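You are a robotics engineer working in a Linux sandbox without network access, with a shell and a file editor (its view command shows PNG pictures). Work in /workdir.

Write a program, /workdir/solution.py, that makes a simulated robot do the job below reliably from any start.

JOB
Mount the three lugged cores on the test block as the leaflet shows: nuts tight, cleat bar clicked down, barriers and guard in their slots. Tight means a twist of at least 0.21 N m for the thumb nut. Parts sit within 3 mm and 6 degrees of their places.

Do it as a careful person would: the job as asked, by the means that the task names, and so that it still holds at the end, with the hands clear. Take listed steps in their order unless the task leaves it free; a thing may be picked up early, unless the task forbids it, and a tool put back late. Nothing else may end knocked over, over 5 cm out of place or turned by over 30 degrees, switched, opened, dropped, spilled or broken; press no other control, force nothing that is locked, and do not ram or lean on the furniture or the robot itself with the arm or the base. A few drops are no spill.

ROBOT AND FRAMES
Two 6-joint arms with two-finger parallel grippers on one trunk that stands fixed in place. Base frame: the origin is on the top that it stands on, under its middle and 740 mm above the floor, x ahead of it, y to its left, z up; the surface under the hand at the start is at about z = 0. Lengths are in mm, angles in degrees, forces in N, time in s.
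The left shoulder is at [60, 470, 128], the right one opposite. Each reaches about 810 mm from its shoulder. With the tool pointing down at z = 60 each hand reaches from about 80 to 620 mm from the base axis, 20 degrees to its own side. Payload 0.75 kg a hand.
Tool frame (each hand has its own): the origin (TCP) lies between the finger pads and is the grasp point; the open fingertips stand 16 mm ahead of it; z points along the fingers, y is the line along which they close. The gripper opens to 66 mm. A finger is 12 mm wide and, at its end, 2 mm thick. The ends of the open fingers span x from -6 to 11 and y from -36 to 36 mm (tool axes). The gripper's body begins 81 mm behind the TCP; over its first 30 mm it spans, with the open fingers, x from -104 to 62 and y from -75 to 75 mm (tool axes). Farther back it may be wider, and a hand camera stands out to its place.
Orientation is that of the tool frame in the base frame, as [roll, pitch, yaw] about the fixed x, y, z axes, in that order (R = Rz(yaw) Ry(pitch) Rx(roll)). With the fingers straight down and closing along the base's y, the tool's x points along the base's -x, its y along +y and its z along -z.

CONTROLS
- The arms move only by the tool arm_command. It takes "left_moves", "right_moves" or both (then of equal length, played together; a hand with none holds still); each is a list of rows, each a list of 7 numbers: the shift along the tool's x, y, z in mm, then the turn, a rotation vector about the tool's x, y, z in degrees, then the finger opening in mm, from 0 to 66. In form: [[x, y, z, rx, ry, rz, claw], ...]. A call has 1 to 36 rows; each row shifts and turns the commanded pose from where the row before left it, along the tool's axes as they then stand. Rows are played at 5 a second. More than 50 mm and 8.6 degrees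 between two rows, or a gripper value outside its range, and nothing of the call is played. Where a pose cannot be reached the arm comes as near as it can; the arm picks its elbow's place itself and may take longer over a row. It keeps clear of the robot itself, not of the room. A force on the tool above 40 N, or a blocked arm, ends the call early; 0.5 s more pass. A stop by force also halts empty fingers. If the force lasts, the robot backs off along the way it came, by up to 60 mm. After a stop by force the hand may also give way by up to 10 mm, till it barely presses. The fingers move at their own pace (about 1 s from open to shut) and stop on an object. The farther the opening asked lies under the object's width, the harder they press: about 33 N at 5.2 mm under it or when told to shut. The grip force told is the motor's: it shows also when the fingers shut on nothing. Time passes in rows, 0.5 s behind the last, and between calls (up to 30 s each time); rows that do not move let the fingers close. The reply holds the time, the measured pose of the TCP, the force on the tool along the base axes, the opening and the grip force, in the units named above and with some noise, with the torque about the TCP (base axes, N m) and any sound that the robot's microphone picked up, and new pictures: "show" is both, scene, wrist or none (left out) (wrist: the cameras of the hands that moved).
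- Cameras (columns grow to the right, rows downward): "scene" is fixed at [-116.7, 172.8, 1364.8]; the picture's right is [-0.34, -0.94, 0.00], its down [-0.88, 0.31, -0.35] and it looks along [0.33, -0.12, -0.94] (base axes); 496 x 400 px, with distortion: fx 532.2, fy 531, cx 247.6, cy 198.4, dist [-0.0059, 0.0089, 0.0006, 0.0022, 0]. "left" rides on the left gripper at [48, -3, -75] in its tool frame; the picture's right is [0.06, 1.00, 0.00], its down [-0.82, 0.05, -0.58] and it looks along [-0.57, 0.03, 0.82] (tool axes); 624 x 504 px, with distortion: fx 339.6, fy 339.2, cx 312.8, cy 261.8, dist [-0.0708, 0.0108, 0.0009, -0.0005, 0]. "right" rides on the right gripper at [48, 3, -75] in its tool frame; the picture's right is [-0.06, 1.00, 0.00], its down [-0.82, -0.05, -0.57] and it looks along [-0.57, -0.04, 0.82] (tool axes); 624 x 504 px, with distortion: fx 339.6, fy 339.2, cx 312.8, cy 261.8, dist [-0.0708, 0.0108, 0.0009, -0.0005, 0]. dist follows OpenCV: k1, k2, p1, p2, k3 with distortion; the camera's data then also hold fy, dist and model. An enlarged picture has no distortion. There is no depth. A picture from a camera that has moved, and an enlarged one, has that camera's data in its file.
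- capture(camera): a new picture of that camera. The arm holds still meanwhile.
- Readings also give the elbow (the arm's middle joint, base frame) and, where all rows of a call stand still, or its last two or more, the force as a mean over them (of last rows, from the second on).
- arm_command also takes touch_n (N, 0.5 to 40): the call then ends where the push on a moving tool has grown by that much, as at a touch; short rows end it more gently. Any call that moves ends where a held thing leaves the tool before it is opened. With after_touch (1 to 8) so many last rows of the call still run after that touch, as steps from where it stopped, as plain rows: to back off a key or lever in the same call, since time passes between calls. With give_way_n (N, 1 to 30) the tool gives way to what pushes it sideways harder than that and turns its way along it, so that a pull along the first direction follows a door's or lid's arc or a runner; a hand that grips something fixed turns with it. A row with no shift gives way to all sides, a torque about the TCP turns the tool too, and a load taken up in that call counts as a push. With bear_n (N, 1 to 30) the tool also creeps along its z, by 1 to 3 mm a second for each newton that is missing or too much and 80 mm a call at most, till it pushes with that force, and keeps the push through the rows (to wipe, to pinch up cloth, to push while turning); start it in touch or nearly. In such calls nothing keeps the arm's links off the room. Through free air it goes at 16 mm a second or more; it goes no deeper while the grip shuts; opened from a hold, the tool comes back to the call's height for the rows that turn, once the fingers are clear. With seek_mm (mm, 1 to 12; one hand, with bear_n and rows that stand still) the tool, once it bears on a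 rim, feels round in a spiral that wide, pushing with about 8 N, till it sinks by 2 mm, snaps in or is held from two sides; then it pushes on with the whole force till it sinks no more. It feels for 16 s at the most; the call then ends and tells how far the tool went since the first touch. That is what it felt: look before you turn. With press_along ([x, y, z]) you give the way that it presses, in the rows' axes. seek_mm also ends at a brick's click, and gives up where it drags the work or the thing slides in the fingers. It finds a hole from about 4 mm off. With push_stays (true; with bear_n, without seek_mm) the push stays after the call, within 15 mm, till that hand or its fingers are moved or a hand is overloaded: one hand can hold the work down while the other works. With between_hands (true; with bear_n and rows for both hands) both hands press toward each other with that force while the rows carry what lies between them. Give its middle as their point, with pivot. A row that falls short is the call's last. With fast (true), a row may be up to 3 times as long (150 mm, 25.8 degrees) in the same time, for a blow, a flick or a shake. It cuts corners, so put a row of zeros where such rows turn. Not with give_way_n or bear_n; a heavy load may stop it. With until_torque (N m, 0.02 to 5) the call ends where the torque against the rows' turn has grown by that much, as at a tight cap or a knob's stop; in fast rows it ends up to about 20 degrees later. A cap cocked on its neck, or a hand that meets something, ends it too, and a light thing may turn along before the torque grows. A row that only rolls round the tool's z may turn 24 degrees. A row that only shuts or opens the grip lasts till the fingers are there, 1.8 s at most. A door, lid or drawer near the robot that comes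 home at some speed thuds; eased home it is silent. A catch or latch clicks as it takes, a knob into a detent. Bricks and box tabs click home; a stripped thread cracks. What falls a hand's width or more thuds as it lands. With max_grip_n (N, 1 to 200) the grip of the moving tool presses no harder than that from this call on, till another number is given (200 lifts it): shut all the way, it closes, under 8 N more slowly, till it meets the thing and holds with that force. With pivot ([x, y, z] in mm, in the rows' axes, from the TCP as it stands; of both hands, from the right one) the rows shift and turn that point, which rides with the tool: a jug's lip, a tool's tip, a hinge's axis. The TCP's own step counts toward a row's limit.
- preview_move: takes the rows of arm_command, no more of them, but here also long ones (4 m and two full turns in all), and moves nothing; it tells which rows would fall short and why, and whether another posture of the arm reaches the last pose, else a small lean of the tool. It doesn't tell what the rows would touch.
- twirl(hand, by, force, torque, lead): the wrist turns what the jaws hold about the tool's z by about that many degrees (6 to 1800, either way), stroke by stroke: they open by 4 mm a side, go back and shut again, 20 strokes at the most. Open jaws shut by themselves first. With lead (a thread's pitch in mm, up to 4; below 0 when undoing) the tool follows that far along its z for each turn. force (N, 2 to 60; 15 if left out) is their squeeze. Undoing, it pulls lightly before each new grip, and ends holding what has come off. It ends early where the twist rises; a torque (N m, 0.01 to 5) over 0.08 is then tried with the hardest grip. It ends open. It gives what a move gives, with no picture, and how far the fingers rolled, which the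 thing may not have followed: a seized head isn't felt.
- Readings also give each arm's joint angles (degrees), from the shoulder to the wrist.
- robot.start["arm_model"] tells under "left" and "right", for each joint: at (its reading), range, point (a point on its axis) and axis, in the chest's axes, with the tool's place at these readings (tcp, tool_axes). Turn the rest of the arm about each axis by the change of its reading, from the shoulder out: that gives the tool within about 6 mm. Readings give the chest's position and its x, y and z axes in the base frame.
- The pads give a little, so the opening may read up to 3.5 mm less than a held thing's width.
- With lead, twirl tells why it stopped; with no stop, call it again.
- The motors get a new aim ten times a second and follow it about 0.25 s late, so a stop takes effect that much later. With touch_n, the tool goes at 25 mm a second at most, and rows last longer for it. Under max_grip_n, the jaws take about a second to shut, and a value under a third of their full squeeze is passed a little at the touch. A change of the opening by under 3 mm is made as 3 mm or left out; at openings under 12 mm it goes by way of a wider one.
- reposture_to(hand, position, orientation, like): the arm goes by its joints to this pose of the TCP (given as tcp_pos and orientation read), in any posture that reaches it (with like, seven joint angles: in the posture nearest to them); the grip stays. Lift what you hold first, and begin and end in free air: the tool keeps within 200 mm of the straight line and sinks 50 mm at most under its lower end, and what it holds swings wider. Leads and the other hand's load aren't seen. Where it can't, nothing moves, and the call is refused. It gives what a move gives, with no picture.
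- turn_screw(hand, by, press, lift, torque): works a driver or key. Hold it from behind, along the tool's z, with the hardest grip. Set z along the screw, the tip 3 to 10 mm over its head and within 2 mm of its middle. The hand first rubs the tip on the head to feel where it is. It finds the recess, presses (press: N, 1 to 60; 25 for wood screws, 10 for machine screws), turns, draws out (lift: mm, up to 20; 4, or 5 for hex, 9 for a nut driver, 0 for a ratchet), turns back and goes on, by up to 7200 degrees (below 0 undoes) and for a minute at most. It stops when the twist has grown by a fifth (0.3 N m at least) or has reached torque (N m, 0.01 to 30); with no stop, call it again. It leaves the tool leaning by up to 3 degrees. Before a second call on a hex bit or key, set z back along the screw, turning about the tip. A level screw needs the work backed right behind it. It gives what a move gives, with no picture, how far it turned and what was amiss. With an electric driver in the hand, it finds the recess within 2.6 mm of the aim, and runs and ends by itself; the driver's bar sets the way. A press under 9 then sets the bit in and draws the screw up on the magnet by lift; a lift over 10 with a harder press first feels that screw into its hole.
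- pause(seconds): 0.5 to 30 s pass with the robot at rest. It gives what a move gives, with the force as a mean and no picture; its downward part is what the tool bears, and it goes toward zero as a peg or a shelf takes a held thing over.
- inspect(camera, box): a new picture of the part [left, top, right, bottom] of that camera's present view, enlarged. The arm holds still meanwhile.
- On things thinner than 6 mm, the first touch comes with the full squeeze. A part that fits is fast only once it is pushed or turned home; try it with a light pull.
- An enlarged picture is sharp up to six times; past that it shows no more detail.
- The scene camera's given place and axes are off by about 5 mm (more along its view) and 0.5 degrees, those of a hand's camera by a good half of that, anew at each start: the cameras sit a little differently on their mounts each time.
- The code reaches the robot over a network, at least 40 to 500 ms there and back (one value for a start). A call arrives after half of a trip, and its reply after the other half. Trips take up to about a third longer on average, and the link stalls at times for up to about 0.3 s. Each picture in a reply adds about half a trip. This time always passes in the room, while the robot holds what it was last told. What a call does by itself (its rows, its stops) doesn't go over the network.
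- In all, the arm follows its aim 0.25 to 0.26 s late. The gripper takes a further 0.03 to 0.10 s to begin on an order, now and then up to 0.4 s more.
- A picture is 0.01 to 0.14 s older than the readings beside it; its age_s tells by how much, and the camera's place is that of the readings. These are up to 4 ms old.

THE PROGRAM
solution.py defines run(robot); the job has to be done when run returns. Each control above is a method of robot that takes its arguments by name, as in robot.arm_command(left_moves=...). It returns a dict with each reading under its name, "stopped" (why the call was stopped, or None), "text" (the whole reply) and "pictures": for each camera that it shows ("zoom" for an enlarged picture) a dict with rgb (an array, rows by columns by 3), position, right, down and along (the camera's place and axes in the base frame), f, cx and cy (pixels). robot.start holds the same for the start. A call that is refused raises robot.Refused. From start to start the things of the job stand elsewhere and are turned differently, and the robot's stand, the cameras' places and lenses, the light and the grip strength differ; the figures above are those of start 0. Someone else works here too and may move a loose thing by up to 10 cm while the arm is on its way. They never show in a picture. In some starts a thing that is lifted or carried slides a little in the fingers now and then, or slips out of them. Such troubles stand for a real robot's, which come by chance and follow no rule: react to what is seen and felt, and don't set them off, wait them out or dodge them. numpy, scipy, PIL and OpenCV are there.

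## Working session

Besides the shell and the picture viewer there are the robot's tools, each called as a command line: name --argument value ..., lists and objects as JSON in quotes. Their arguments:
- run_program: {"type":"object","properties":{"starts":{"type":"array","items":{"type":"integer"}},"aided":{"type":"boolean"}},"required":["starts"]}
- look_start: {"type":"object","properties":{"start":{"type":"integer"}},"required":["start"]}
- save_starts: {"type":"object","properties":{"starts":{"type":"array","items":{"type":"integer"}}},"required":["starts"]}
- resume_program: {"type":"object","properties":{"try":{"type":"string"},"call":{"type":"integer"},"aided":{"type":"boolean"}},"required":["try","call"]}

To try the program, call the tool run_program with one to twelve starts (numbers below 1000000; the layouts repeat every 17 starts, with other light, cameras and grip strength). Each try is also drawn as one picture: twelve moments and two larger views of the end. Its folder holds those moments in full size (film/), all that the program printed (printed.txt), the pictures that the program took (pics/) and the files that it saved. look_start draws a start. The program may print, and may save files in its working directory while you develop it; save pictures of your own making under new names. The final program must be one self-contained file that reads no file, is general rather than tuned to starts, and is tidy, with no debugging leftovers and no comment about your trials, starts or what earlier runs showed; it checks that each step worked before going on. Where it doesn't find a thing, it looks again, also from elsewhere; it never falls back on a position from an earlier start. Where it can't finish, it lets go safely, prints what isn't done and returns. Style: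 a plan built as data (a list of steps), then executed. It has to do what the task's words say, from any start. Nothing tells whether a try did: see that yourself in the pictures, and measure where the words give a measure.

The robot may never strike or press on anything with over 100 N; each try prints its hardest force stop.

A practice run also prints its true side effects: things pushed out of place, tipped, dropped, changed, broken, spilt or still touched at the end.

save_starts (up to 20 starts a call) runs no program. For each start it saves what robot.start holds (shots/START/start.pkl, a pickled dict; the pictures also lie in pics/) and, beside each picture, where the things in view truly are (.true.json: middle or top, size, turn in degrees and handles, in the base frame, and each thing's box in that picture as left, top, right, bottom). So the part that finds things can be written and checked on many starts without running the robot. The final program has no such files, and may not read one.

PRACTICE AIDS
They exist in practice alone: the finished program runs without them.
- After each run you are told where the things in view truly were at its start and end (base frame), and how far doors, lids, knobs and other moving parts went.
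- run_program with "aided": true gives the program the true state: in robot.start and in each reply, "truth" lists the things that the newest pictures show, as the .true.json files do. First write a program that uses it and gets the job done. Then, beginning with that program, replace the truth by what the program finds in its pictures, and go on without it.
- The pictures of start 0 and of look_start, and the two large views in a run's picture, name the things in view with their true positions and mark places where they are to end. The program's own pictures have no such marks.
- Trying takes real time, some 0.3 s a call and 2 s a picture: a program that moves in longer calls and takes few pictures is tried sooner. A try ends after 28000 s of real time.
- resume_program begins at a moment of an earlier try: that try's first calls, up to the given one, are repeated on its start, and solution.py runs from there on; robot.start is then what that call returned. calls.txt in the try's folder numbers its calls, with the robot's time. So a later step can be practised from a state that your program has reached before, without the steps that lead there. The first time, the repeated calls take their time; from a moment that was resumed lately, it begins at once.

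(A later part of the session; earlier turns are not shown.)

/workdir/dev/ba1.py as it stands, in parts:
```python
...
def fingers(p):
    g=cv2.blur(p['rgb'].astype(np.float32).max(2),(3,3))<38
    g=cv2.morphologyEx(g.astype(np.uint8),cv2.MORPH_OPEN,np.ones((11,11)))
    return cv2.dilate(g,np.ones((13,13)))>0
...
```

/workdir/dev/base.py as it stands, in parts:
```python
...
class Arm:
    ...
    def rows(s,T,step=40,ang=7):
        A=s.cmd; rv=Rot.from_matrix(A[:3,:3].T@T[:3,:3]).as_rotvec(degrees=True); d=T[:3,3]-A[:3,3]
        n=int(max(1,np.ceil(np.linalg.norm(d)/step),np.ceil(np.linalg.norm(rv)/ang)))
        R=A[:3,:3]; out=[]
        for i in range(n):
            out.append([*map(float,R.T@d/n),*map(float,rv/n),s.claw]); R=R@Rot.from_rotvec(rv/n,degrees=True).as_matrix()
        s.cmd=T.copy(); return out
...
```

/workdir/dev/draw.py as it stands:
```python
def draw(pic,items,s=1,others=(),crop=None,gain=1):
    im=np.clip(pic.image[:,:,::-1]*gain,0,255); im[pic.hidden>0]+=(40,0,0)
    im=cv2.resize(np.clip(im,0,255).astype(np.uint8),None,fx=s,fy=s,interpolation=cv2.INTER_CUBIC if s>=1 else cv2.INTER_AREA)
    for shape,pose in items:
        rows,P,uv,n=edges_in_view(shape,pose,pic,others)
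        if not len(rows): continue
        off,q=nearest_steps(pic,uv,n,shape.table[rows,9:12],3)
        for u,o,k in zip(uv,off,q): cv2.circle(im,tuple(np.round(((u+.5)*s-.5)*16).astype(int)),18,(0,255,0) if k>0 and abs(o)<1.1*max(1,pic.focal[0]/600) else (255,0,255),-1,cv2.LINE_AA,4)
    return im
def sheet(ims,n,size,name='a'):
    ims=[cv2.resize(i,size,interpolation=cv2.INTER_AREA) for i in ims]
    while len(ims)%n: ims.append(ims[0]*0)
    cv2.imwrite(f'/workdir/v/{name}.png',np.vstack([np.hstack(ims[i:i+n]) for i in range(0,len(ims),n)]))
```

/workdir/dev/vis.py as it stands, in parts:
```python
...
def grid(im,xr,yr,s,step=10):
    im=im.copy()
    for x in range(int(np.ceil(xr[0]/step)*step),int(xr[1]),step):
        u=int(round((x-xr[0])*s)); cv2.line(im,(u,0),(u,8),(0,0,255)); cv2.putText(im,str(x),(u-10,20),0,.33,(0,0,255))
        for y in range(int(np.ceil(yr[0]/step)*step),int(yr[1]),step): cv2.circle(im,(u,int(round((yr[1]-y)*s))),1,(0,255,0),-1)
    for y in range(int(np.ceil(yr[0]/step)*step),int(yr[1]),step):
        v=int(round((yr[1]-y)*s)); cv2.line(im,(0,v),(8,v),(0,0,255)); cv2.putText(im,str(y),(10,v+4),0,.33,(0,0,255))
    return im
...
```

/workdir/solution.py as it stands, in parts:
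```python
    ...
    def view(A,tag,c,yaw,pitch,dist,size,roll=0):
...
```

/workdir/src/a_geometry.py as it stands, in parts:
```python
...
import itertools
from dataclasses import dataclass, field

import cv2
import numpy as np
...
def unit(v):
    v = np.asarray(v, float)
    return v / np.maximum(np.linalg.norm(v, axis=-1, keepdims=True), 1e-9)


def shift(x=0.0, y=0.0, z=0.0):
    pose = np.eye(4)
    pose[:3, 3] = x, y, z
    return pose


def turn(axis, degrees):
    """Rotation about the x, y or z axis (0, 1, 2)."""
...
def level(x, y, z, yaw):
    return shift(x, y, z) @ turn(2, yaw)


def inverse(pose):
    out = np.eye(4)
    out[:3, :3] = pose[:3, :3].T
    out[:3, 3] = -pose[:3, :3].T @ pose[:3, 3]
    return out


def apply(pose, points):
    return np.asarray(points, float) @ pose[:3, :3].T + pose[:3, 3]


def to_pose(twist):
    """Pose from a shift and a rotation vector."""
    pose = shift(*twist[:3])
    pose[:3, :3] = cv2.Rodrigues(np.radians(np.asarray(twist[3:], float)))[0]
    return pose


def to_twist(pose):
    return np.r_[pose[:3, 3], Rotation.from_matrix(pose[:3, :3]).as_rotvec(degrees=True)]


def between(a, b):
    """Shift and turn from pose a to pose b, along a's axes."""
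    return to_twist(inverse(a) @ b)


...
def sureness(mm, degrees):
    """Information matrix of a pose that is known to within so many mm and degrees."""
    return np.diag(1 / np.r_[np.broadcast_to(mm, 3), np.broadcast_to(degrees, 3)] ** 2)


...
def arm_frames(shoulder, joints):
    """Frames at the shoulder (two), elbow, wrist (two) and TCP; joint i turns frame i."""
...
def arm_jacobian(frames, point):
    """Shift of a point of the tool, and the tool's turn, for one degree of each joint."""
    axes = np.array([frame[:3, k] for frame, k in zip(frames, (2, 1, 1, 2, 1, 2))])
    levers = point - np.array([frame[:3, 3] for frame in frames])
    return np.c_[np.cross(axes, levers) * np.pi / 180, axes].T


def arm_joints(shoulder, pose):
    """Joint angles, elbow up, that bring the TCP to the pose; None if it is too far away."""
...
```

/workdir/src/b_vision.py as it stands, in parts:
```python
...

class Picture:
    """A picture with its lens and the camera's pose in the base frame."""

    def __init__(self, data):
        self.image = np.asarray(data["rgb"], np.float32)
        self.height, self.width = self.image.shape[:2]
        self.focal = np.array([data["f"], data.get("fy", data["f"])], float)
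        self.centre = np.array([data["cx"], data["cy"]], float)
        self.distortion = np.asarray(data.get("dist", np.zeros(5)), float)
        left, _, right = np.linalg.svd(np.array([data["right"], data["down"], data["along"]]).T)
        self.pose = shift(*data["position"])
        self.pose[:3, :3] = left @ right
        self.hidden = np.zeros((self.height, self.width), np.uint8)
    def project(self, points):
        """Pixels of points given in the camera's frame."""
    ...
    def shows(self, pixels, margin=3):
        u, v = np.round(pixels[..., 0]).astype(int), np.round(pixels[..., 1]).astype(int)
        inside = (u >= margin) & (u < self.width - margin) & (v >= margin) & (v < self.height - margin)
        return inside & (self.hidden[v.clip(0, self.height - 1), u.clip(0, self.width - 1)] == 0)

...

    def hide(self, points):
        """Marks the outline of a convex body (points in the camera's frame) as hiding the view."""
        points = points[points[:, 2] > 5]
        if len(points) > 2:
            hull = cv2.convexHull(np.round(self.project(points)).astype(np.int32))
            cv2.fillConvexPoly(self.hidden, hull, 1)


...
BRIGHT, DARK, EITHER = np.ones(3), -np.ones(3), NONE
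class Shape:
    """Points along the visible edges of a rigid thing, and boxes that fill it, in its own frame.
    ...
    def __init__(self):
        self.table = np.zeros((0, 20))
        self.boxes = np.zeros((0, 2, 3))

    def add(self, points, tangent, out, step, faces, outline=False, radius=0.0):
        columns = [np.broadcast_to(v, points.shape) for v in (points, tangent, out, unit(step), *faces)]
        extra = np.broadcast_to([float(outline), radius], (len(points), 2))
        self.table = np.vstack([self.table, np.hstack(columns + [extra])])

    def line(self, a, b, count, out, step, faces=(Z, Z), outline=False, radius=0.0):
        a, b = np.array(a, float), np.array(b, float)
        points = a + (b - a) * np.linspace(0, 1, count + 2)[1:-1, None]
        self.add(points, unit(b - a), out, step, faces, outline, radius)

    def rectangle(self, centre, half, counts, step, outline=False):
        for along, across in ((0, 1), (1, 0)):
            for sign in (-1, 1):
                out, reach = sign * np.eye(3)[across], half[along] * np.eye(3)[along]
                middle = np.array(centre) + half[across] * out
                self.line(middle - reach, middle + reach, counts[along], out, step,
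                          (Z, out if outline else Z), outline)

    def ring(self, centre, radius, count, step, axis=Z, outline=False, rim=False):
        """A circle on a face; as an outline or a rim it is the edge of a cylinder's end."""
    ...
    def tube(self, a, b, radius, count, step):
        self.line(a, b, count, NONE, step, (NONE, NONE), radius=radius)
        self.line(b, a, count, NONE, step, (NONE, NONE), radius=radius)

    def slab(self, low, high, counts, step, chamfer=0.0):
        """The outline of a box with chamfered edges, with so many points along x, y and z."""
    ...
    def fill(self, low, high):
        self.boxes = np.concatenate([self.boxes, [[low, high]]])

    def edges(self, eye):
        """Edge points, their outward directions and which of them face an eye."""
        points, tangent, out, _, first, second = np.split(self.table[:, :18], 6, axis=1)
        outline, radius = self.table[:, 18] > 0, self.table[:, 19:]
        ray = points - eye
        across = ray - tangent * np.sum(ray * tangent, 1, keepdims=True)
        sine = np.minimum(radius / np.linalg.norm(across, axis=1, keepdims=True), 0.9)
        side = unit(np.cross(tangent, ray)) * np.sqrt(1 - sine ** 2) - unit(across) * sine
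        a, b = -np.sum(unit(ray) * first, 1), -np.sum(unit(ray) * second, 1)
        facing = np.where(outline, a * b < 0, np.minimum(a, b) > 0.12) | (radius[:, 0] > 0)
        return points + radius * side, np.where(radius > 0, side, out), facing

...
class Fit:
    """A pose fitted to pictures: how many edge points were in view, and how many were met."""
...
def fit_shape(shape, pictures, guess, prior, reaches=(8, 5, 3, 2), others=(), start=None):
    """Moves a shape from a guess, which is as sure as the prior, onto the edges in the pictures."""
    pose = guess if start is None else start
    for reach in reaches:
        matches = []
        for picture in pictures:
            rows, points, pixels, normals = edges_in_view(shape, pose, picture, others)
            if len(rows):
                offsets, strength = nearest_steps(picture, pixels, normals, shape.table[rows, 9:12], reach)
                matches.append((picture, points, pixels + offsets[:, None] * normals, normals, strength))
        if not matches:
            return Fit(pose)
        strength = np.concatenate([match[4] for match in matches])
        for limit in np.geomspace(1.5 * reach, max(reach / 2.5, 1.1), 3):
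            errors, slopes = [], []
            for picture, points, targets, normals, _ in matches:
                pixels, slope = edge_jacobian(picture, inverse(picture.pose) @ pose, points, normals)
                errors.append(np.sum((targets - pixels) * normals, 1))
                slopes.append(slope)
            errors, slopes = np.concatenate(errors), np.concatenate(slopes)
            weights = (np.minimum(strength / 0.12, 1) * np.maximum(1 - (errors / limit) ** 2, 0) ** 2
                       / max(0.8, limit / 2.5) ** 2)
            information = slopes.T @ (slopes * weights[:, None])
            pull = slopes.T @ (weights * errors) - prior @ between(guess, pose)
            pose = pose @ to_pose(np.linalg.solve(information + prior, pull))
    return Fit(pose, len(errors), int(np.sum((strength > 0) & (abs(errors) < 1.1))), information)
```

View /workdir/v/a.png

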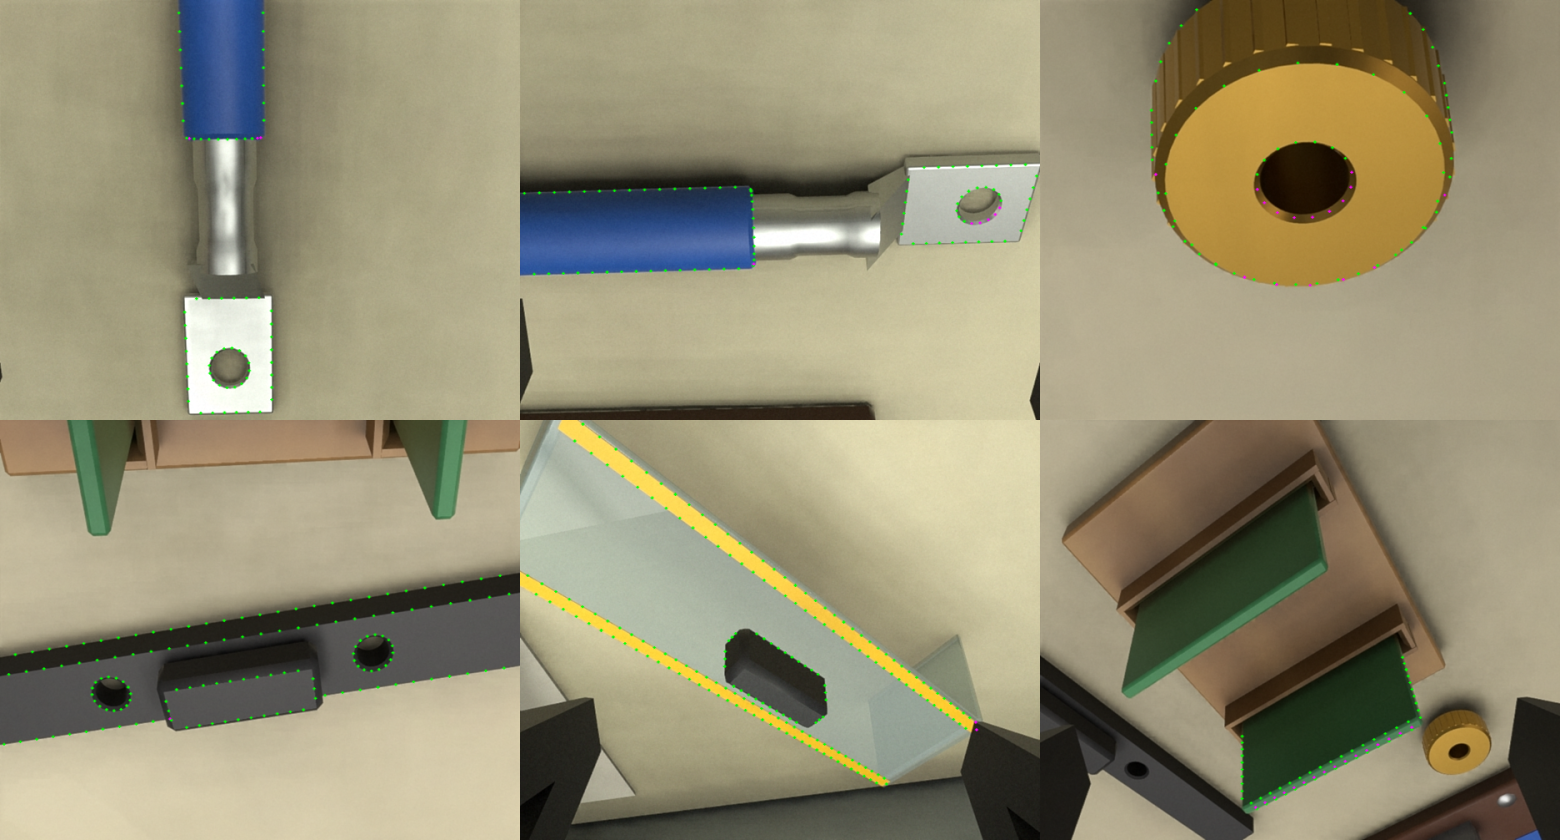

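```bash
cd /workdir && python3 - <<'E'
s=open('src/b_vision.py').read()
s=s.replace('''class Picture:
    """A picture with its lens and the camera's pose in the base frame."""

    def __init__(self, data):
''','''def ramp(values, zero, one):
    return np.clip((values - zero) / (one - zero), 0, 1)


class Picture:
    """A picture with its lens and the camera's pose in the base frame."""

    def __init__(self, data, table=None):
        self.table = table
''')
s=s.replace('''    def hide(self, points):
        """Marks the outline of a convex body (points in the camera's frame) as hiding the view."""
        points = points[points[:, 2] > 5]
        if len(points) > 2:
            hull = cv2.convexHull(np.round(self.project(points)).astype(np.int32))
            cv2.fillConvexPoly(self.hidden, hull, 1)
''','''    def hide(self, bodies):
        """Marks convex bodies, given by their corners in the base frame, as hiding the view."""
        for corners in apply(inverse(self.pose), bodies):
            if corners[:, 2].min() > 10:
                hull = cv2.convexHull(np.round(self.project(corners)).astype(np.int32))
                cv2.fillConvexPoly(self.hidden, hull, 1)

    def table_colour(self):
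        """The commonest of the bright colours where the table is in view."""
        pixels = self.pixels(grid(np.arange(60, 480, 6), np.arange(-450, 450, 6), [0]))
        colours = self.colours(pixels[self.shows(pixels)][None])[0]
        return np.median(colours[colours[:, 1] > 0.65 * np.percentile(colours[:, 1], 90)], axis=0)

    @cached_property
    def paints(self):
        """For each paint, how much each pixel looks like it, judged against the table's colour."""
        r, g, b = np.log(cv2.GaussianBlur(self.image, (0, 0), 0.6) / self.table + 0.04).transpose(2, 0, 1)
        red, blue, light = r - g, b - g, (r + g + b) / 3
        return {"red": ramp(red, 0.45, 0.8) * ramp(r, -1.1, -0.8),
                "yellow": ramp(blue, -0.1, -0.35) * ramp(red, 0.7, 0.5) * ramp(red, -0.25, -0.1),
                "blue": ramp(blue, 0.35, 0.6) * ramp(red, -0.1, -0.3),
                "green": ramp(red, -0.15, -0.35) * ramp(blue, 0.3, 0.1),
                "brown": ramp(red, 0.08, 0.2) * ramp(red, 0.8, 0.6) * ramp(light, -0.4, -0.6),
                "black": ramp(light, -0.55, -0.85) * ramp(abs(red + 0.05), 0.3, 0.15),
                "white": ramp(blue, 0.04, 0.12) * ramp(light, -0.45, -0.25) * ramp(abs(red), 0.3, 0.2)}
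''')
s=s.replace('''        self.boxes = np.zeros((0, 2, 3))
''','''        self.boxes = np.zeros((0, 2, 3))
        self.spots = []
''')
s=s.replace('''    def edges(self, eye):''','''    def paint(self, paint, weight, xs, ys, z):
        """Spots that show a paint, or with a weight below zero, that don't."""
        points = grid(xs, ys, [z])
        self.spots += [(paint, weight / len(points), point) for point in points]

    def edges(self, eye):''')
s+='''

# --------------------------------------------------------------------------------- colour search

def paint_scores(shape, picture, low, high, step, yaws, z):
    """Scores of a level shape at each yaw and place of a grid, and how much of it is in view."""
    border = int(max(np.hypot(*point[:2]) for _, _, point in shape.spots) / step) + 2
    counts = np.round(np.subtract(high, low) / step).astype(int) + 1
    xs, ys = (low[k] + step * np.arange(-border, counts[k] + border) for k in (0, 1))
    layers = {}
    for paint, height in {(paint, point[2]) for paint, _, point in shape.spots}:
        pixels = picture.pixels(grid(xs, ys, [z + height])).reshape(len(xs), len(ys), 2).astype(np.float32)
        shown = picture.shows(pixels).astype(np.float32)
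        layers[paint, height] = np.stack([cv2.remap(picture.paints[paint].astype(np.float32), pixels, None,
                                                    cv2.INTER_LINEAR) * shown, shown])
    sums = np.zeros((len(yaws), 2, *counts), np.float32)
    for total, yaw in zip(sums, yaws):
        places = apply(turn(2, yaw), [point for _, _, point in shape.spots])[:, :2]
        for (paint, weight, point), (i, j) in zip(shape.spots, np.round(places / step).astype(int) + border):
            layer = layers[paint, point[2]][:, i:i + counts[0], j:j + counts[1]]
            total += np.float32([weight, max(weight, 0)])[:, None, None] * layer
    return sums[:, 0], sums[:, 1]


def find_shape(shape, picture, low, high, step, yaws, z=0.0, count=1):
    """The likeliest level poses of a shape between two corners, each with its score, best first."""
    def rate(*area):
        score, shown = paint_scores(shape, picture, *area, z)
        return score / (0.3 + 0.7 * np.maximum(shown, 0.3))

    scores, found = rate(low, high, step, yaws), []
    for _ in range(count):
        k, i, j = np.unravel_index(scores.argmax(), scores.shape)
        corner, fine_yaws = np.add(low, (step * (i - 1), step * (j - 1))), yaws[k] + np.arange(-4, 5)
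        fine = rate(corner, corner + 2 * step, step / 3, fine_yaws)
        fine = cv2.blur(fine.transpose(1, 2, 0), (3, 3)).transpose(2, 0, 1) - 1e-4 * abs(np.arange(-4, 5))[:, None, None]
        m, a, b = np.unravel_index(fine.argmax(), fine.shape)
        found.append((float(fine.max()), level(*corner + np.multiply((a, b), step / 3), z, fine_yaws[m])))
        near = int(26 / step)
        scores[:, max(i - near, 0):i + near + 1, max(j - near, 0):j + near + 1] = -1
    return sorted(found, key=lambda item: -item[0])
'''
s=s.replace("    return Fit(pose, len(errors), int(np.sum((strength > 0) & (abs(errors) < 1.1))), information)\n\n\n\n","    return Fit(pose, len(errors), int(np.sum((strength > 0) & (abs(errors) < 1.1))), information)\n\n\n")
open('src/b_vision.py','w').write(s+'\n\n')
a=open('src/a_geometry.py').read()
a=a.replace("from dataclasses import dataclass, field\n","from dataclasses import dataclass, field\nfrom functools import cached_property\n")
a=a.replace('''def shift(''','''def grid(*axes):
    """All combinations of the values along each axis, as rows."""
    return np.stack(np.meshgrid(*axes, indexing="ij"), -1).reshape(-1, len(axes)).astype(float)


def corners_of(boxes):
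    return np.array([grid(*np.transpose(box)) for box in boxes])


def shift(''',1)
open('src/a_geometry.py','w').write(a)
E
cat > src/c_shapes.py <<'E'
# --------------------------------------------------------------------------------------- things

STEP_TO = {"red": (2, -1, -1), "yellow": (1, 0.8, -1.8), "blue": (-1, -0.4, 1.4),
           "brass": (1, 0.2, -1.3), "green": (-1, 0.5, -0.2)}
PHASES = {"red": -75.0, "yellow": 0.0, "blue": 75.0}
STUD_Y, STUD_TOP, SEAT_Z = 45.0, 46.0, 32.0
SADDLE_Y, SADDLE_TOP, PIN_X, PIN_TOP = -60.0, 50.0, 37.5, 61.5
INNER_SLOT, OUTER_SLOT, SLOT_FLOOR, SLOT_TOP = 37.5, 112.5, 12.0, 26.0
LUG_HOLE, LUG_THICKNESS = 63.0, 4.0


def block_shape():
    """The test block: x along the row of studs, y toward the studs, z up from the table."""
    shape = Shape()
    shape.rectangle((0, 0, 9.7), (130, 94.95), (24, 18), DARK)
    shape.fill((-130, -95, 0), (130, 95, 9))
    for (paint, x), step in zip(PHASES.items(), ((120, 15, 17), (130, 120, 0), (-20, 20, 92))):
        shape.rectangle((x, -22, 12.55), (14.15, 14.15), (7, 7), step)
        shape.ring((x, STUD_Y, 31.7), 11.8, 24, (1, 0.5, -1.5))
        shape.ring((x, STUD_Y, 45.5), 2.85, 10, BRIGHT)
        shape.fill((x - 3.5, STUD_Y - 3.5, 0), (x + 3.5, STUD_Y + 3.5, 44))
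        shape.fill((x - 11, STUD_Y - 11, 0), (x + 11, STUD_Y + 11, 29))
        shape.paint(paint, 0.15, (x - 7, x + 7), (-28, -16), 12)
    for side in (-1, 1):
        for x in (side * INNER_SLOT, side * OUTER_SLOT):
            shape.rectangle((x, STUD_Y, SLOT_TOP), (6.3, 39.2), (2, 14), BRIGHT)
            shape.rectangle((x, STUD_Y, SLOT_TOP), (4.1, 37.15), (2, 14), DARK)
            shape.fill((x - 6, STUD_Y - 39, 0), (x + 6, STUD_Y + 39, SLOT_TOP - 1))
        shape.ring((side * PIN_X, SADDLE_Y, 61.2), 2.5, 12, BRIGHT)
        shape.fill((side * PIN_X - 3, SADDLE_Y - 3, 0), (side * PIN_X + 3, SADDLE_Y + 3, 60))
        for x, half, count in ((side * 37.5, 25.4, 12), (side * 94.9, 7.8, 4)):
            shape.rectangle((x, SADDLE_Y, 50.35), (half, 9.1), (count, 4), BRIGHT)
            shape.fill((x - half, SADDLE_Y - 9, 0), (x + half, SADDLE_Y + 9, SADDLE_TOP - 1))
    shape.paint("brown", 0.35, (-120, -50, 50, 120), (-88, -25, -3), 12)
    shape.paint("brown", 0.2, (-95, -56, -19, 19, 56, 95), (88,), 12)
    shape.paint("brown", -0.25, (-141, 141), (-70, 0, 70), 12)
    shape.paint("brown", -0.25, (-100, 0, 100), (-106, 106), 12)
    return shape


def core_shape(paint):
    """A core: y toward the lug, z up from its underside."""
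    shape, step = Shape(), STEP_TO[paint]
    shape.tube((0, -75, 9), (0, 10.5, 9), 8.85, 24, step)
    shape.ring((0, -75, 9), 8.3, 24, step, -Y, outline=True)
    shape.ring((0, 10.5, 9), 8.3, 24, step, Y, outline=True)
    shape.ring((0, 10.5, 9), 8.3, 24, step, Y, rim=True)
    shape.rectangle((0, 60.2, 3.5), (10.6, 14.3), (6, 8), EITHER)
    shape.ring((0, LUG_HOLE, 3.5), 5.0, 16, DARK)
    shape.fill((-6, -74, 3), (6, 40, 15))
    shape.fill((-10, 46, 0), (10, 74, 2.5))
    shape.paint(paint, 0.85, (-3, 3), np.linspace(-69, 5, 5), 12)
    shape.paint(paint, -0.6, (-15, 15), (-65, -32, 0), 12)
    shape.paint(paint, -0.6, (0,), (-83, -90, 19, 28), 12)
    shape.paint("white", 0.15, (-7, 7), (51, 70), 4)
    return shape


def nut_shape():
    shape, step = Shape(), STEP_TO["brass"]
    shape.ring((0, 0, 17), 14.4, 40, step, outline=True)
    shape.ring((0, 0, 6.4), 14.4, 40, step, -Z, outline=True)
    shape.tube((0, 0, 6.4), (0, 0, 17), 14.7, 5, step)
    shape.ring((0, 0, 17.7), 4.7, 16, DARK)
    shape.ring((0, 0, 18), 13.5, 24, BRIGHT)
    shape.fill((-10, -10, 0), (10, 10, 16))
    for angle in np.radians(np.arange(0, 360, 45)):
        shape.paint("yellow", 1 / 8, (10 * np.cos(angle),), (10 * np.sin(angle),), 16)
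        shape.paint("yellow", -2 / 8, (23 * np.cos(angle),), (23 * np.sin(angle),), 12)
    return shape


def bar_shape():
    """The cleat bar: x along it."""
    shape = Shape()
    shape.slab((-104.7, -11, 0.5), (104.7, 11, 11), (40, 4, 0), DARK)
    shape.rectangle((0, 0, 24), (20, 6), (10, 3), BRIGHT)
    shape.fill((-21, -7, 5), (21, 7, 22))
    for side in (-1, 1):
        shape.ring((side * PIN_X, 0, 11), 5.5, 16, DARK)
        shape.line((-104, side * 11, 11), (104, side * 11, 11), 40, side * Y, BRIGHT, (Z, side * Y))
    shape.paint("black", 1, np.linspace(-98, 98, 8), (-5, 5), 8)
    shape.paint("black", -0.8, np.linspace(-90, 90, 5), (-20, 20), 8)
    shape.paint("black", -0.5, (-114, 114), (0,), 8)
    return shape


def barrier_shape():
    """A barrier: x across it, z up from its foot."""
    shape = Shape()
    shape.slab((-1.9, -34.8, 0), (1.9, 34.8, 59.8), (1, 16, 14), STEP_TO["green"], 0.4)
    shape.rectangle((0, 0, 60), (1.35, 34.4), (0, 16), BRIGHT)
    for z in (58, 45, 30):
        shape.paint("green", 1 / 3, (0,), np.linspace(-30, 30, 5), z)
    shape.paint("green", -0.7, (-7, 7), (-25, 0, 25), 58)
    shape.paint("green", -0.5, (0,), (-41, 41), 58)
    return shape


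def guard_shape():
    """The guard: x from leg to leg, z up from its feet."""
    shape = Shape()
    shape.slab((-25, -8, 70), (25, 8, 94), (10, 3, 3), DARK, 3)
    for side in (-1, 1):
        shape.rectangle((0, side * 31, 70.2), (112, 3), (40, 1), STEP_TO["yellow"])
        shape.fill((side * OUTER_SLOT - 2, -35, 0), (side * OUTER_SLOT + 2, 35, 66))
    shape.fill((-114, -35, 66), (114, 35, 68))
    shape.paint("yellow", 0.7, np.linspace(-106, 106, 6), (-31, 31), 70)
    shape.paint("yellow", -0.5, np.linspace(-90, 90, 3), (-43, -19, 19, 43), 70)
    shape.paint("yellow", -0.2, (-120, 120), (-31, 31), 70)
    shape.paint("black", 0.3, (-18, 0, 18), (-3, 3), 85)
    shape.paint("black", -0.2, (-42, 42), (0,), 85)
    return shape


def holder_shape():
    """The barriers' holder: its slots lie across x, 60 mm apart."""
    shape = Shape()
    shape.fill((-60, -45, 0), (60, 45, 11))
    for x in (-30, 30):
        shape.fill((x - 7, -40, 0), (x + 7, 40, SLOT_TOP))
    return shape


def leaflet_shape():
    """The leaflet on its stand: x along it, its face looking toward -y."""
    shape = Shape()
    for share in (0.03, 0.25, 0.5, 0.75, 0.97):
        y, z = -96 + LEAF_RUN * share, round(265 * share)
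        shape.paint("white", 0.2, np.linspace(-202, 202, 7), (y,), z)
        shape.paint("white", -0.12, (-222, 222), (y,), z)
    shape.paint("white", -0.4, np.linspace(-180, 180, 5), (-110,), 0)
    shape.paint("white", -0.2, np.linspace(-180, 180, 5), (-96 + LEAF_RUN * 1.05,), 278)
    for z in range(0, 265, 38):
        shape.fill((-210, -96 + LEAF_RUN * z / 265, z), (210, 96, z + 38))
    return shape


LEAF_RUN = 110
FINGER_TIP = 16.0


def finger_corners(opening, side):
    """Along a finger's outline in its camera: the outer edge, the tip and the inner edge."""
    corners = np.array([(14.4, 16.15, -14), (8.8, 1.65, 16), (8.8, 0, 16), (-1.1, 0, 16), (-20.85, 5.4, -39)])
    return (corners + (0, opening / 2, 0)) * (1, side, 1)


def fingers_shape(opening):
    shape = Shape()
    for side in (-1, 1):
        outer, back, front, rear, inner = finger_corners(opening, side)
        shape.line(outer, back, 16, X, DARK, (-Z, -Z))
        shape.line(back, front, 2, X, DARK, (-Z, -Z))
        shape.line(front, rear, 8, -side * Y, DARK, (-Z, -Z))
        shape.line(rear, inner, 24, -side * Y, DARK, (X, X))
    return shape


E
cat > dev/core.py <<'E'
import glob,pickle,json,time,sys
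for _f in sorted(glob.glob('/workdir/src/*.py')): exec(compile(open(_f).read(),_f,'exec'))
np.set_printoptions(precision=2,suppress=True,linewidth=170)
exec(open('/workdir/dev/draw.py').read())
E
cd dev && cat > t3.py <<'E'
from core import *
ims=[]
for k in (1,5,6,9,10,12):
    S=pickle.load(open(f'../shots/{k}/start.pkl','rb'))
    for cam in ('scene','left'):
        p=Picture(S['pictures'][cam]); p.table=p.table_colour(); P=p.paints
        col={'red':(0,0,255),'yellow':(0,255,255),'blue':(255,0,0),'green':(0,255,0),'brown':(20,70,140),'black':(120,0,120),'white':(255,255,255)}
        ims.append(np.clip(sum(P[c][...,None]*np.array(col[c]) for c in col)+20,0,255).astype(np.uint8)); print(k,cam,p.table)
sheet(ims,4,(496,400))
L=[]
for k in range(17):
    t=json.load(open(glob.glob(f'../shots/{k}/**/*scene*.true.json',recursive=True)[0]))['things']; L+= [(k,x['centre'][:2],x['yaw']) for x in t if x['name']=='leaflet']
print(L)
E
python3 t3.py 2>&1 | head -c 3000
```

```text
1 scene [198.9  192.84 161.86]
1 left [177.   171.16 143.81]
5 scene [151.78 141.26 118.05]
5 left [187.78 181.7  154.1 ]
6 scene [147.41 143.72 118.12]
6 left [162.77 157.79 132.31]
9 scene [196.57 166.27 131.08]
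9 left [200.94 189.4  158.44]
10 scene [183.12 177.14 154.14]
10 left [187.35 176.5  148.48]
12 scene [173.58 171.44 152.92]
12 left [195.88 185.12 158.8 ]
[(0, [674.0, 36.0], -90.0), (1, [620.0, 109.0], -89.0), (2, [670.0, 36.0], -89.0), (4, [639.0, 108.0], -89.0), (5, [634.0, 180.0], -90.0), (6, [662.0, -147.0], -96.0), (7, [650.0, 77.0], -89.0), (8, [665.0, -6.0], -89.0), (9, [650.0, 20.0], -90.0), (10, [518.0, -183.0], -83.0), (11, [643.0, 87.0], -88.0), (12, [671.0, 152.0], -86.0), (13, [675.0, 12.0], -88.0), (14, [657.0, 195.0], -90.0), (15, [677.0, -11.0], -87.0), (16, [653.0, -97.0], -90.0)]
```

View /workdir/v/a.png

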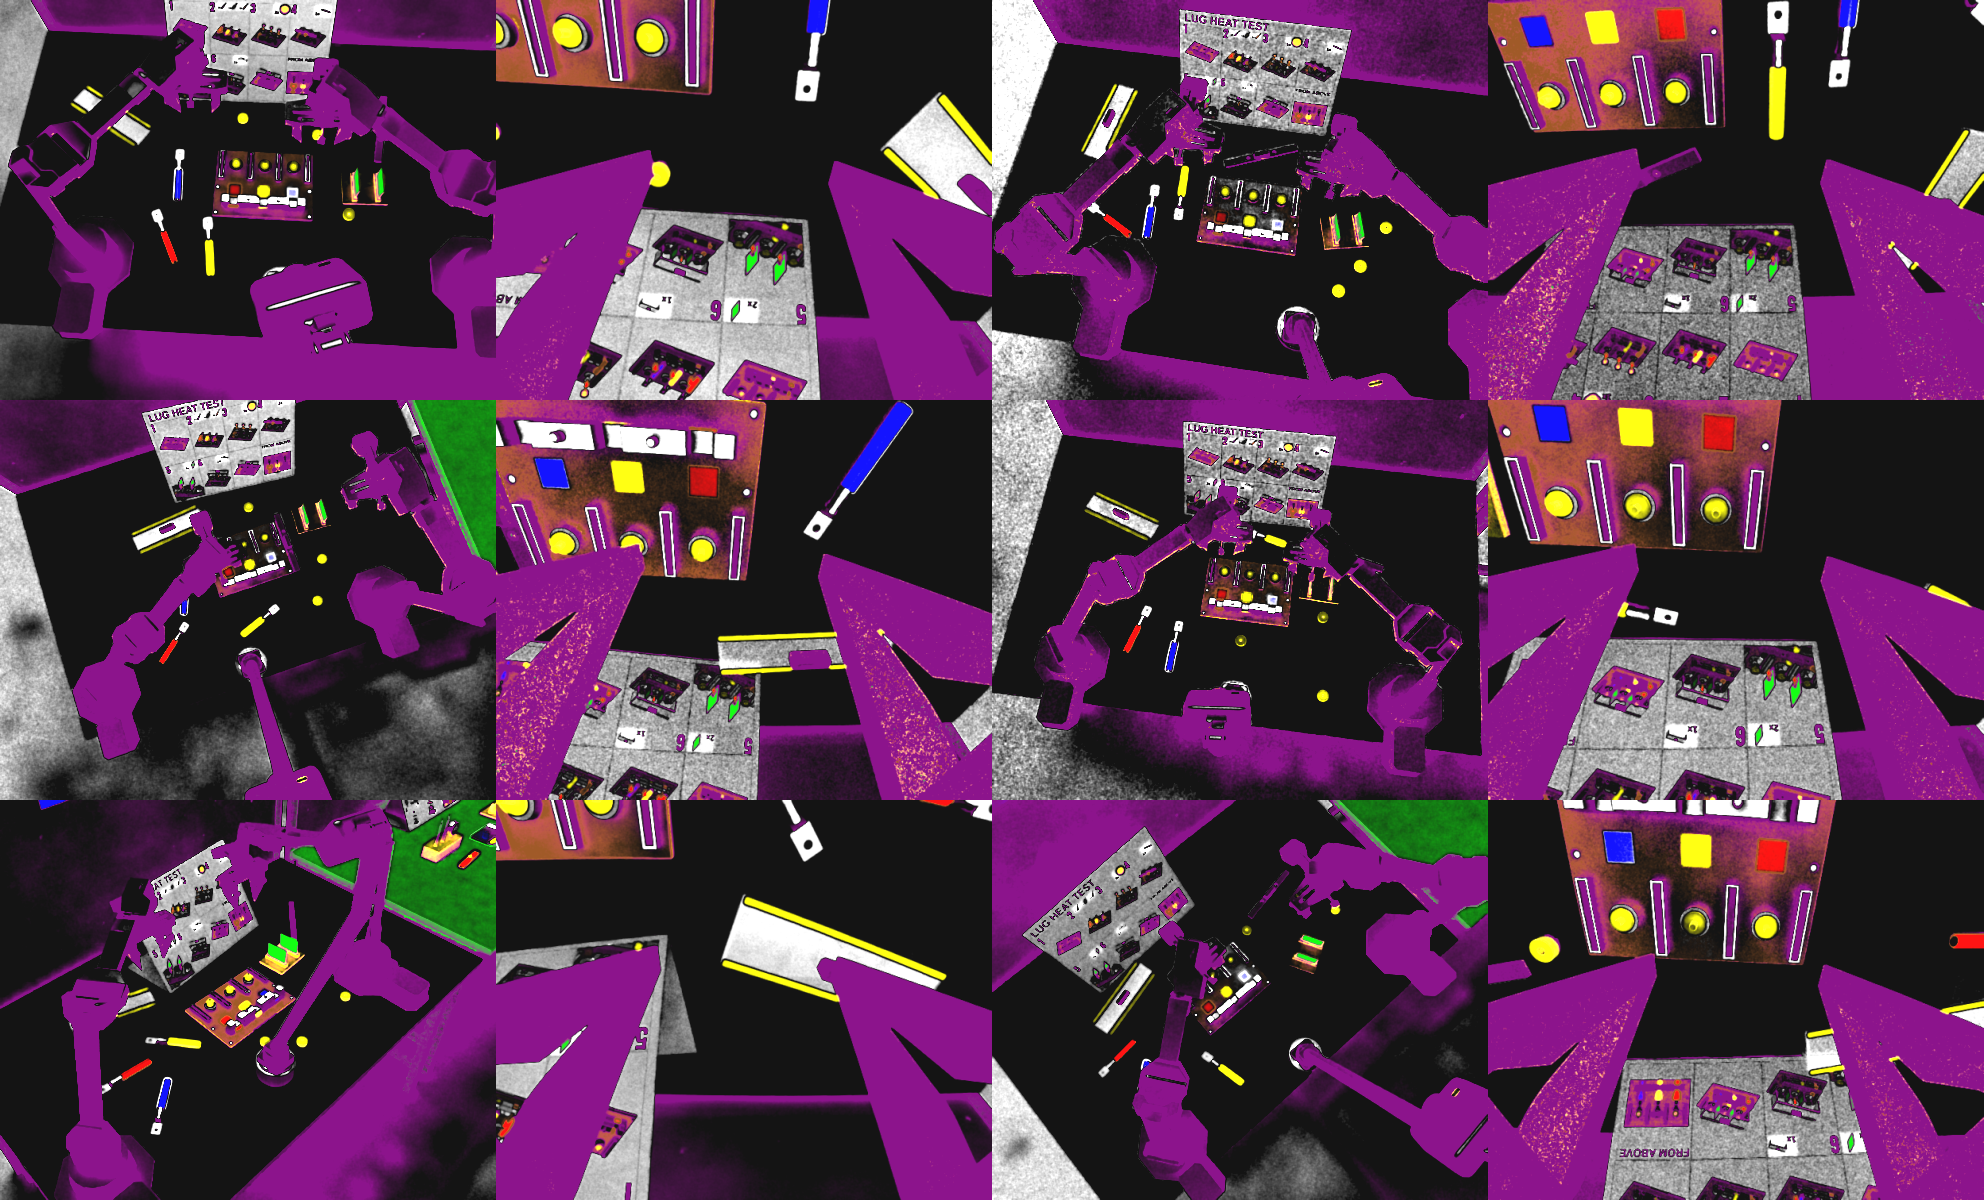

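```bash
cd /workdir && cat > src/d_hand.py <<'E'
# ---------------------------------------------------------------------------------------- hands

DOWN = turn(1, 180)
OPEN = 66.0
SLACK = np.array([0.22, 0.6, 0.4, 0.15, 0.1, 0.28])
LINK_BOXES = ([[(-50, -50, -60), (50, 50, 35)]],
              [[(-30, -45, -20), (30, 45, 300)], [(-30, -55, 265), (100, 55, 340)]],
              [[(-25, -45, 0), (25, 45, 200)]],
              [[(-25, -50, -100), (25, 50, 25)]],
              [[(-30, -50, 0), (60, 50, 75)]])


class Trouble(Exception):
    """Something that keeps a step from going on as planned."""


def gripper_boxes(opening):
    """Boxes round the gripper's body, the camera and slices of the tapering fingers."""
    boxes = [[(-104, -75, -135), (62, 75, -81)], [(25, -30, -125), (90, 30, -62)]]
    for low, high in itertools.pairwise((0, 5, 11, 22, 42, 65, 97)):
        for side in (-1, 1):
            ys = sorted(side * (opening / 2 + y) for y in (0.09 * low, min(2 + 0.48 * high, 42)))
            boxes.append([(-2 - 0.36 * high, ys[0], FINGER_TIP - high), (9 + 0.3 * high, ys[1], FINGER_TIP - low)])
    return np.array(boxes, float)


class Hand:
    """One arm with its gripper and camera. Poses and joint angles here are the calibrated ones."""

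    def __init__(self, robot, side):
        self.robot, self.side = robot, side
        self.sign = 1 if side == "left" else -1
        self.shoulder = np.array([60.0, 470.0 * self.sign, 128.0])
        self.offsets, self.slack = np.zeros(6), np.zeros(6)
        self.opening, self.held, self.table = OPEN, None, None
        self.read(robot.start)
        self.eye = inverse(self.tool) @ Picture(robot.start["pictures"][side]).pose

    def read(self, reply):
        """Takes a reply's readings; the TCP's pose refines the coarsely rounded joint angles."""
        angles = np.array(reply[f"{self.side}_joint angles"], float)[[0, 1, 3, 4, 5, 6]]
        angles[[0, 3, 5]] *= -self.sign
        frames = arm_frames(self.shoulder, angles)
        tool = frames[-1]
        turned = Rotation.from_euler("xyz", reply[f"{self.side}_orientation"], degrees=True)
        error = np.r_[reply[f"{self.side}_tcp_pos"] - tool[:3, 3],
                      (turned * Rotation.from_matrix(tool[:3, :3].T)).as_rotvec(degrees=True)]
        slope, weights = arm_jacobian(frames, tool[:3, 3]), sureness(0.12, 0.05)
        self.readings = angles + np.linalg.solve(slope.T @ weights @ slope + np.eye(6) / 0.04 ** 2,
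                                                 slope.T @ weights @ error)
        self.width = reply[f"{self.side}_grip_width"]
        self.reply = reply

    @property
    def joints(self):
        return self.readings + self.offsets

    @property
    def tool(self):
        return self.pose_at(self.joints)

    def pose_at(self, joints):
        return arm_frames(self.shoulder, joints)[-1]

    def joints_for(self, pose):
        """Joint angles for a pose of the tool, or None where it is out of reach."""
        joints = arm_joints(self.shoulder, pose)
        return joints if joints is not None and self.leeway(joints) >= 0 else None

    def leeway(self, joints):
        readings = joints - self.offsets
        return min((readings - JOINT_RANGE[0]).min(), (JOINT_RANGE[1] - readings).min())

    def bodies(self, joints, opening):
        """The arm's boxes, as pairs of a pose and the boxes that ride on it."""
        return list(zip(arm_frames(self.shoulder, joints), map(np.array, (*LINK_BOXES, gripper_boxes(opening)))))

    # Moving

    def call(self, control, **arguments):
        reply = getattr(self.robot, control)(**arguments)
        self.read(reply)
        return reply

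    def play(self, rows, **options):
        rows = [[*map(float, row), float(self.opening)] for row in rows]
        return self.call("arm_command", **{f"{self.side}_moves": rows}, show="none", **options)

    def follow(self, path, **options):
        """Runs through joint angles, aiming past them by the slack that each joint's friction takes."""
        while len(path):
            before, slack_before = self.readings, self.slack
            there, slack, rows = before, slack_before, []
            aim = self.pose_at(there + slack)
            while len(path) and len(rows) < 33:
                step, path = path[0] - self.offsets - there, path[1:]
                moves = (abs(step) > 0.07) | (step * slack > 0)
                there, slack = there + step * moves, np.where(moves, np.sign(step) * SLACK, slack)
                move, aim = inverse(aim) @ self.pose_at(there + slack), self.pose_at(there + slack)
                rows += split_row(move)
            reply = self.play(rows + [np.zeros(6)], **options)
            self.slack = np.clip(there + slack - self.readings, -SLACK, SLACK)
            self.slack = np.where(abs(self.readings - before) > 3 * SLACK, slack, self.slack)
            if reply["stopped"] or "out of reach" in reply["text"]:
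                self.slack = np.zeros(6)
                return False
        return True

    def line_to(self, pose, step):
        """Joint angles along the straight line to a pose, in steps of so many mm."""
        start, twist = self.tool, between(self.tool, pose)
        count = int(max(np.linalg.norm(twist[:3]), 4 * np.linalg.norm(twist[3:])) / step) + 1
        path = [arm_joints(self.shoulder, start @ to_pose(twist * k / count)) for k in range(1, count + 1)]
        if any(joints is None or self.leeway(joints) < -4 for joints in path):
            raise Trouble(f"the {self.side} arm can't reach that far")
        return path

    def glide(self, pose, step=8.0, **options):
        return self.follow(self.line_to(pose, step), **options)

    def grip(self, opening, **options):
        self.opening = opening
        self.play(np.zeros((3, 6)), **options)

    # Looking

    def look(self, around=None):
        """A picture with the fingers masked; enlarged round the given points, if any."""
        if around is None:
            data = self.robot.capture(camera=self.side)["pictures"][self.side]
        else:
            data = self.robot.inspect(camera=self.side, box=self.box_around(around))["pictures"]["zoom"]
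        return self.picture(data)

    def picture(self, data):
        picture = Picture(data, self.table)
        picture.pose = self.tool @ self.eye
        for side in (-1, 1):
            outer, back, front, rear, inner = finger_corners(self.width - 1.2, side) + (0.3, 0, 0.3)
            outline = np.array([back + 1.3 * (outer - back), back, front, rear, rear + 1.4 * (inner - rear)])
            rays = apply(inverse(self.eye), outline)
            rays /= rays[:, 2:]
            rays = np.vstack([(1.5 * side, min(rays[0, 1], -0.1), 1), rays, (rays[-1, 0], 1.2, 1), (1.5 * side, 1.2, 1)])
            rays = np.vstack([np.linspace(a, b, 8) for a, b in itertools.pairwise(rays)])
            cv2.fillPoly(picture.hidden, [np.round(picture.project(100 * rays)).astype(np.int32)], 1)
        return picture


def split_row(move):
    """Rows within the robot's limits that add up to a move."""
    twist = to_twist(move)
    count = int(max(np.linalg.norm(twist[:3]) / 48, np.linalg.norm(twist[3:]) / 8.4)) + 1
    poses = [to_pose(twist * k / count) for k in range(count + 1)]
    return [between(a, b) for a, b in itertools.pairwise(poses)]


E
python3 --version
cat > dev/rec.py <<'E'
import pickle
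class Rec:
    def __init__(s,robot): s._r=robot; s.start=robot.start; s.Refused=robot.Refused; s.calls=[]; s.note=None
    def __getattr__(s,k):
        if k.startswith('__'): raise AttributeError(k)
        def f(**kw):
            r=getattr(s._r,k)(**kw); s.calls.append((k,kw,{a:b for a,b in r.items() if a not in('pictures',)},s.note)); return r
        return f
E
cat > solution.py <<'E'
import sys; sys.path.insert(0,'/workdir/dev')
from core import *
from rec import Rec
def jmove(h,pose):
    q=h.joints_for(pose); n=int(abs(q-h.joints).max()/4)+1; return h.follow(list(np.linspace(h.joints,q,n+1)[1:]))
def run(robot):
    robot=Rec(robot); H=[Hand(robot,s) for s in ('left','right')]; out={'start':robot.start,'servo':[],'pole':[]}
    for h in H:
        p=h.tool[:3,3]; d=p[:2]-h.shoulder[:2]; q=h.shoulder[:2]+unit(d)*min(260,np.linalg.norm(d))
        h.glide(shift(*q,260)@DOWN,30); jmove(h,shift(290,490*h.sign,260)@DOWN)
    r=robot.capture(camera='scene'); out['scene']=r['pictures']['scene']; out['truth']=r.get('truth'); out['joints']=[h.joints for h in H]
    out['wrist']=[robot.capture(camera=h.side)['pictures'][h.side] for h in H]
    lay=robot.start['left_tcp_pos']
    rng=np.random.default_rng(int(lay[0]*10)); h=H[rng.integers(2)]
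    for _ in range(60):
        a=rng.uniform(-20,130); rad=rng.uniform(70,220)
        T=level(rad*np.cos(np.radians(a)),h.sign*rad*np.sin(np.radians(a)),rng.uniform(18,160),rng.uniform(-180,180))@DOWN@turn(1,rng.choice([0,0,-20,20]))
        q=h.joints_for(T)
        if q is None: continue
        mid=h.pose_at(np.r_[h.joints[:5]*.5+q[:5]*.5,q[5]*.5]); A=h.pose_at(h.readings+h.slack)
        path=[h.pose_at(j) for j in np.linspace(h.joints,q,8)[1:]]
        r=robot.preview_move(**{h.side+'_moves':[[*map(float,between(a,b)),66] for a,b in itertools.pairwise([A]+path)]})
        out['pole'].append((h.side,T,path,r['text']))
    for trial in range(2):
        w=rng.uniform(20,45); rad=rng.uniform(330,480); base=level(60+rad*np.cos(np.radians(w)),h.sign*(470-rad*np.sin(np.radians(w))),135,rng.uniform(-60,60))@DOWN
        if base[0,3]>400: base[0,3]=400
        jmove(h,shift(z=60)@base); h.glide(base,10)
        for k in range(4):
            T=shift(*rng.normal(0,2,3))@base@turn(2,rng.normal(0,.5))
            for it in range(3):
                q0,s0=h.readings,h.slack; want=h.joints_for(T); h.follow([want]); out['servo'].append((h.side,it,q0,s0,want,h.readings,h.tool[:3,3]-T[:3,3]))
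        h.glide(shift(z=60)@base,20)
    out['calls']=robot.calls; pickle.dump(out,open('log.pkl','wb'))
E
```

```text
Python 3.13.15
```

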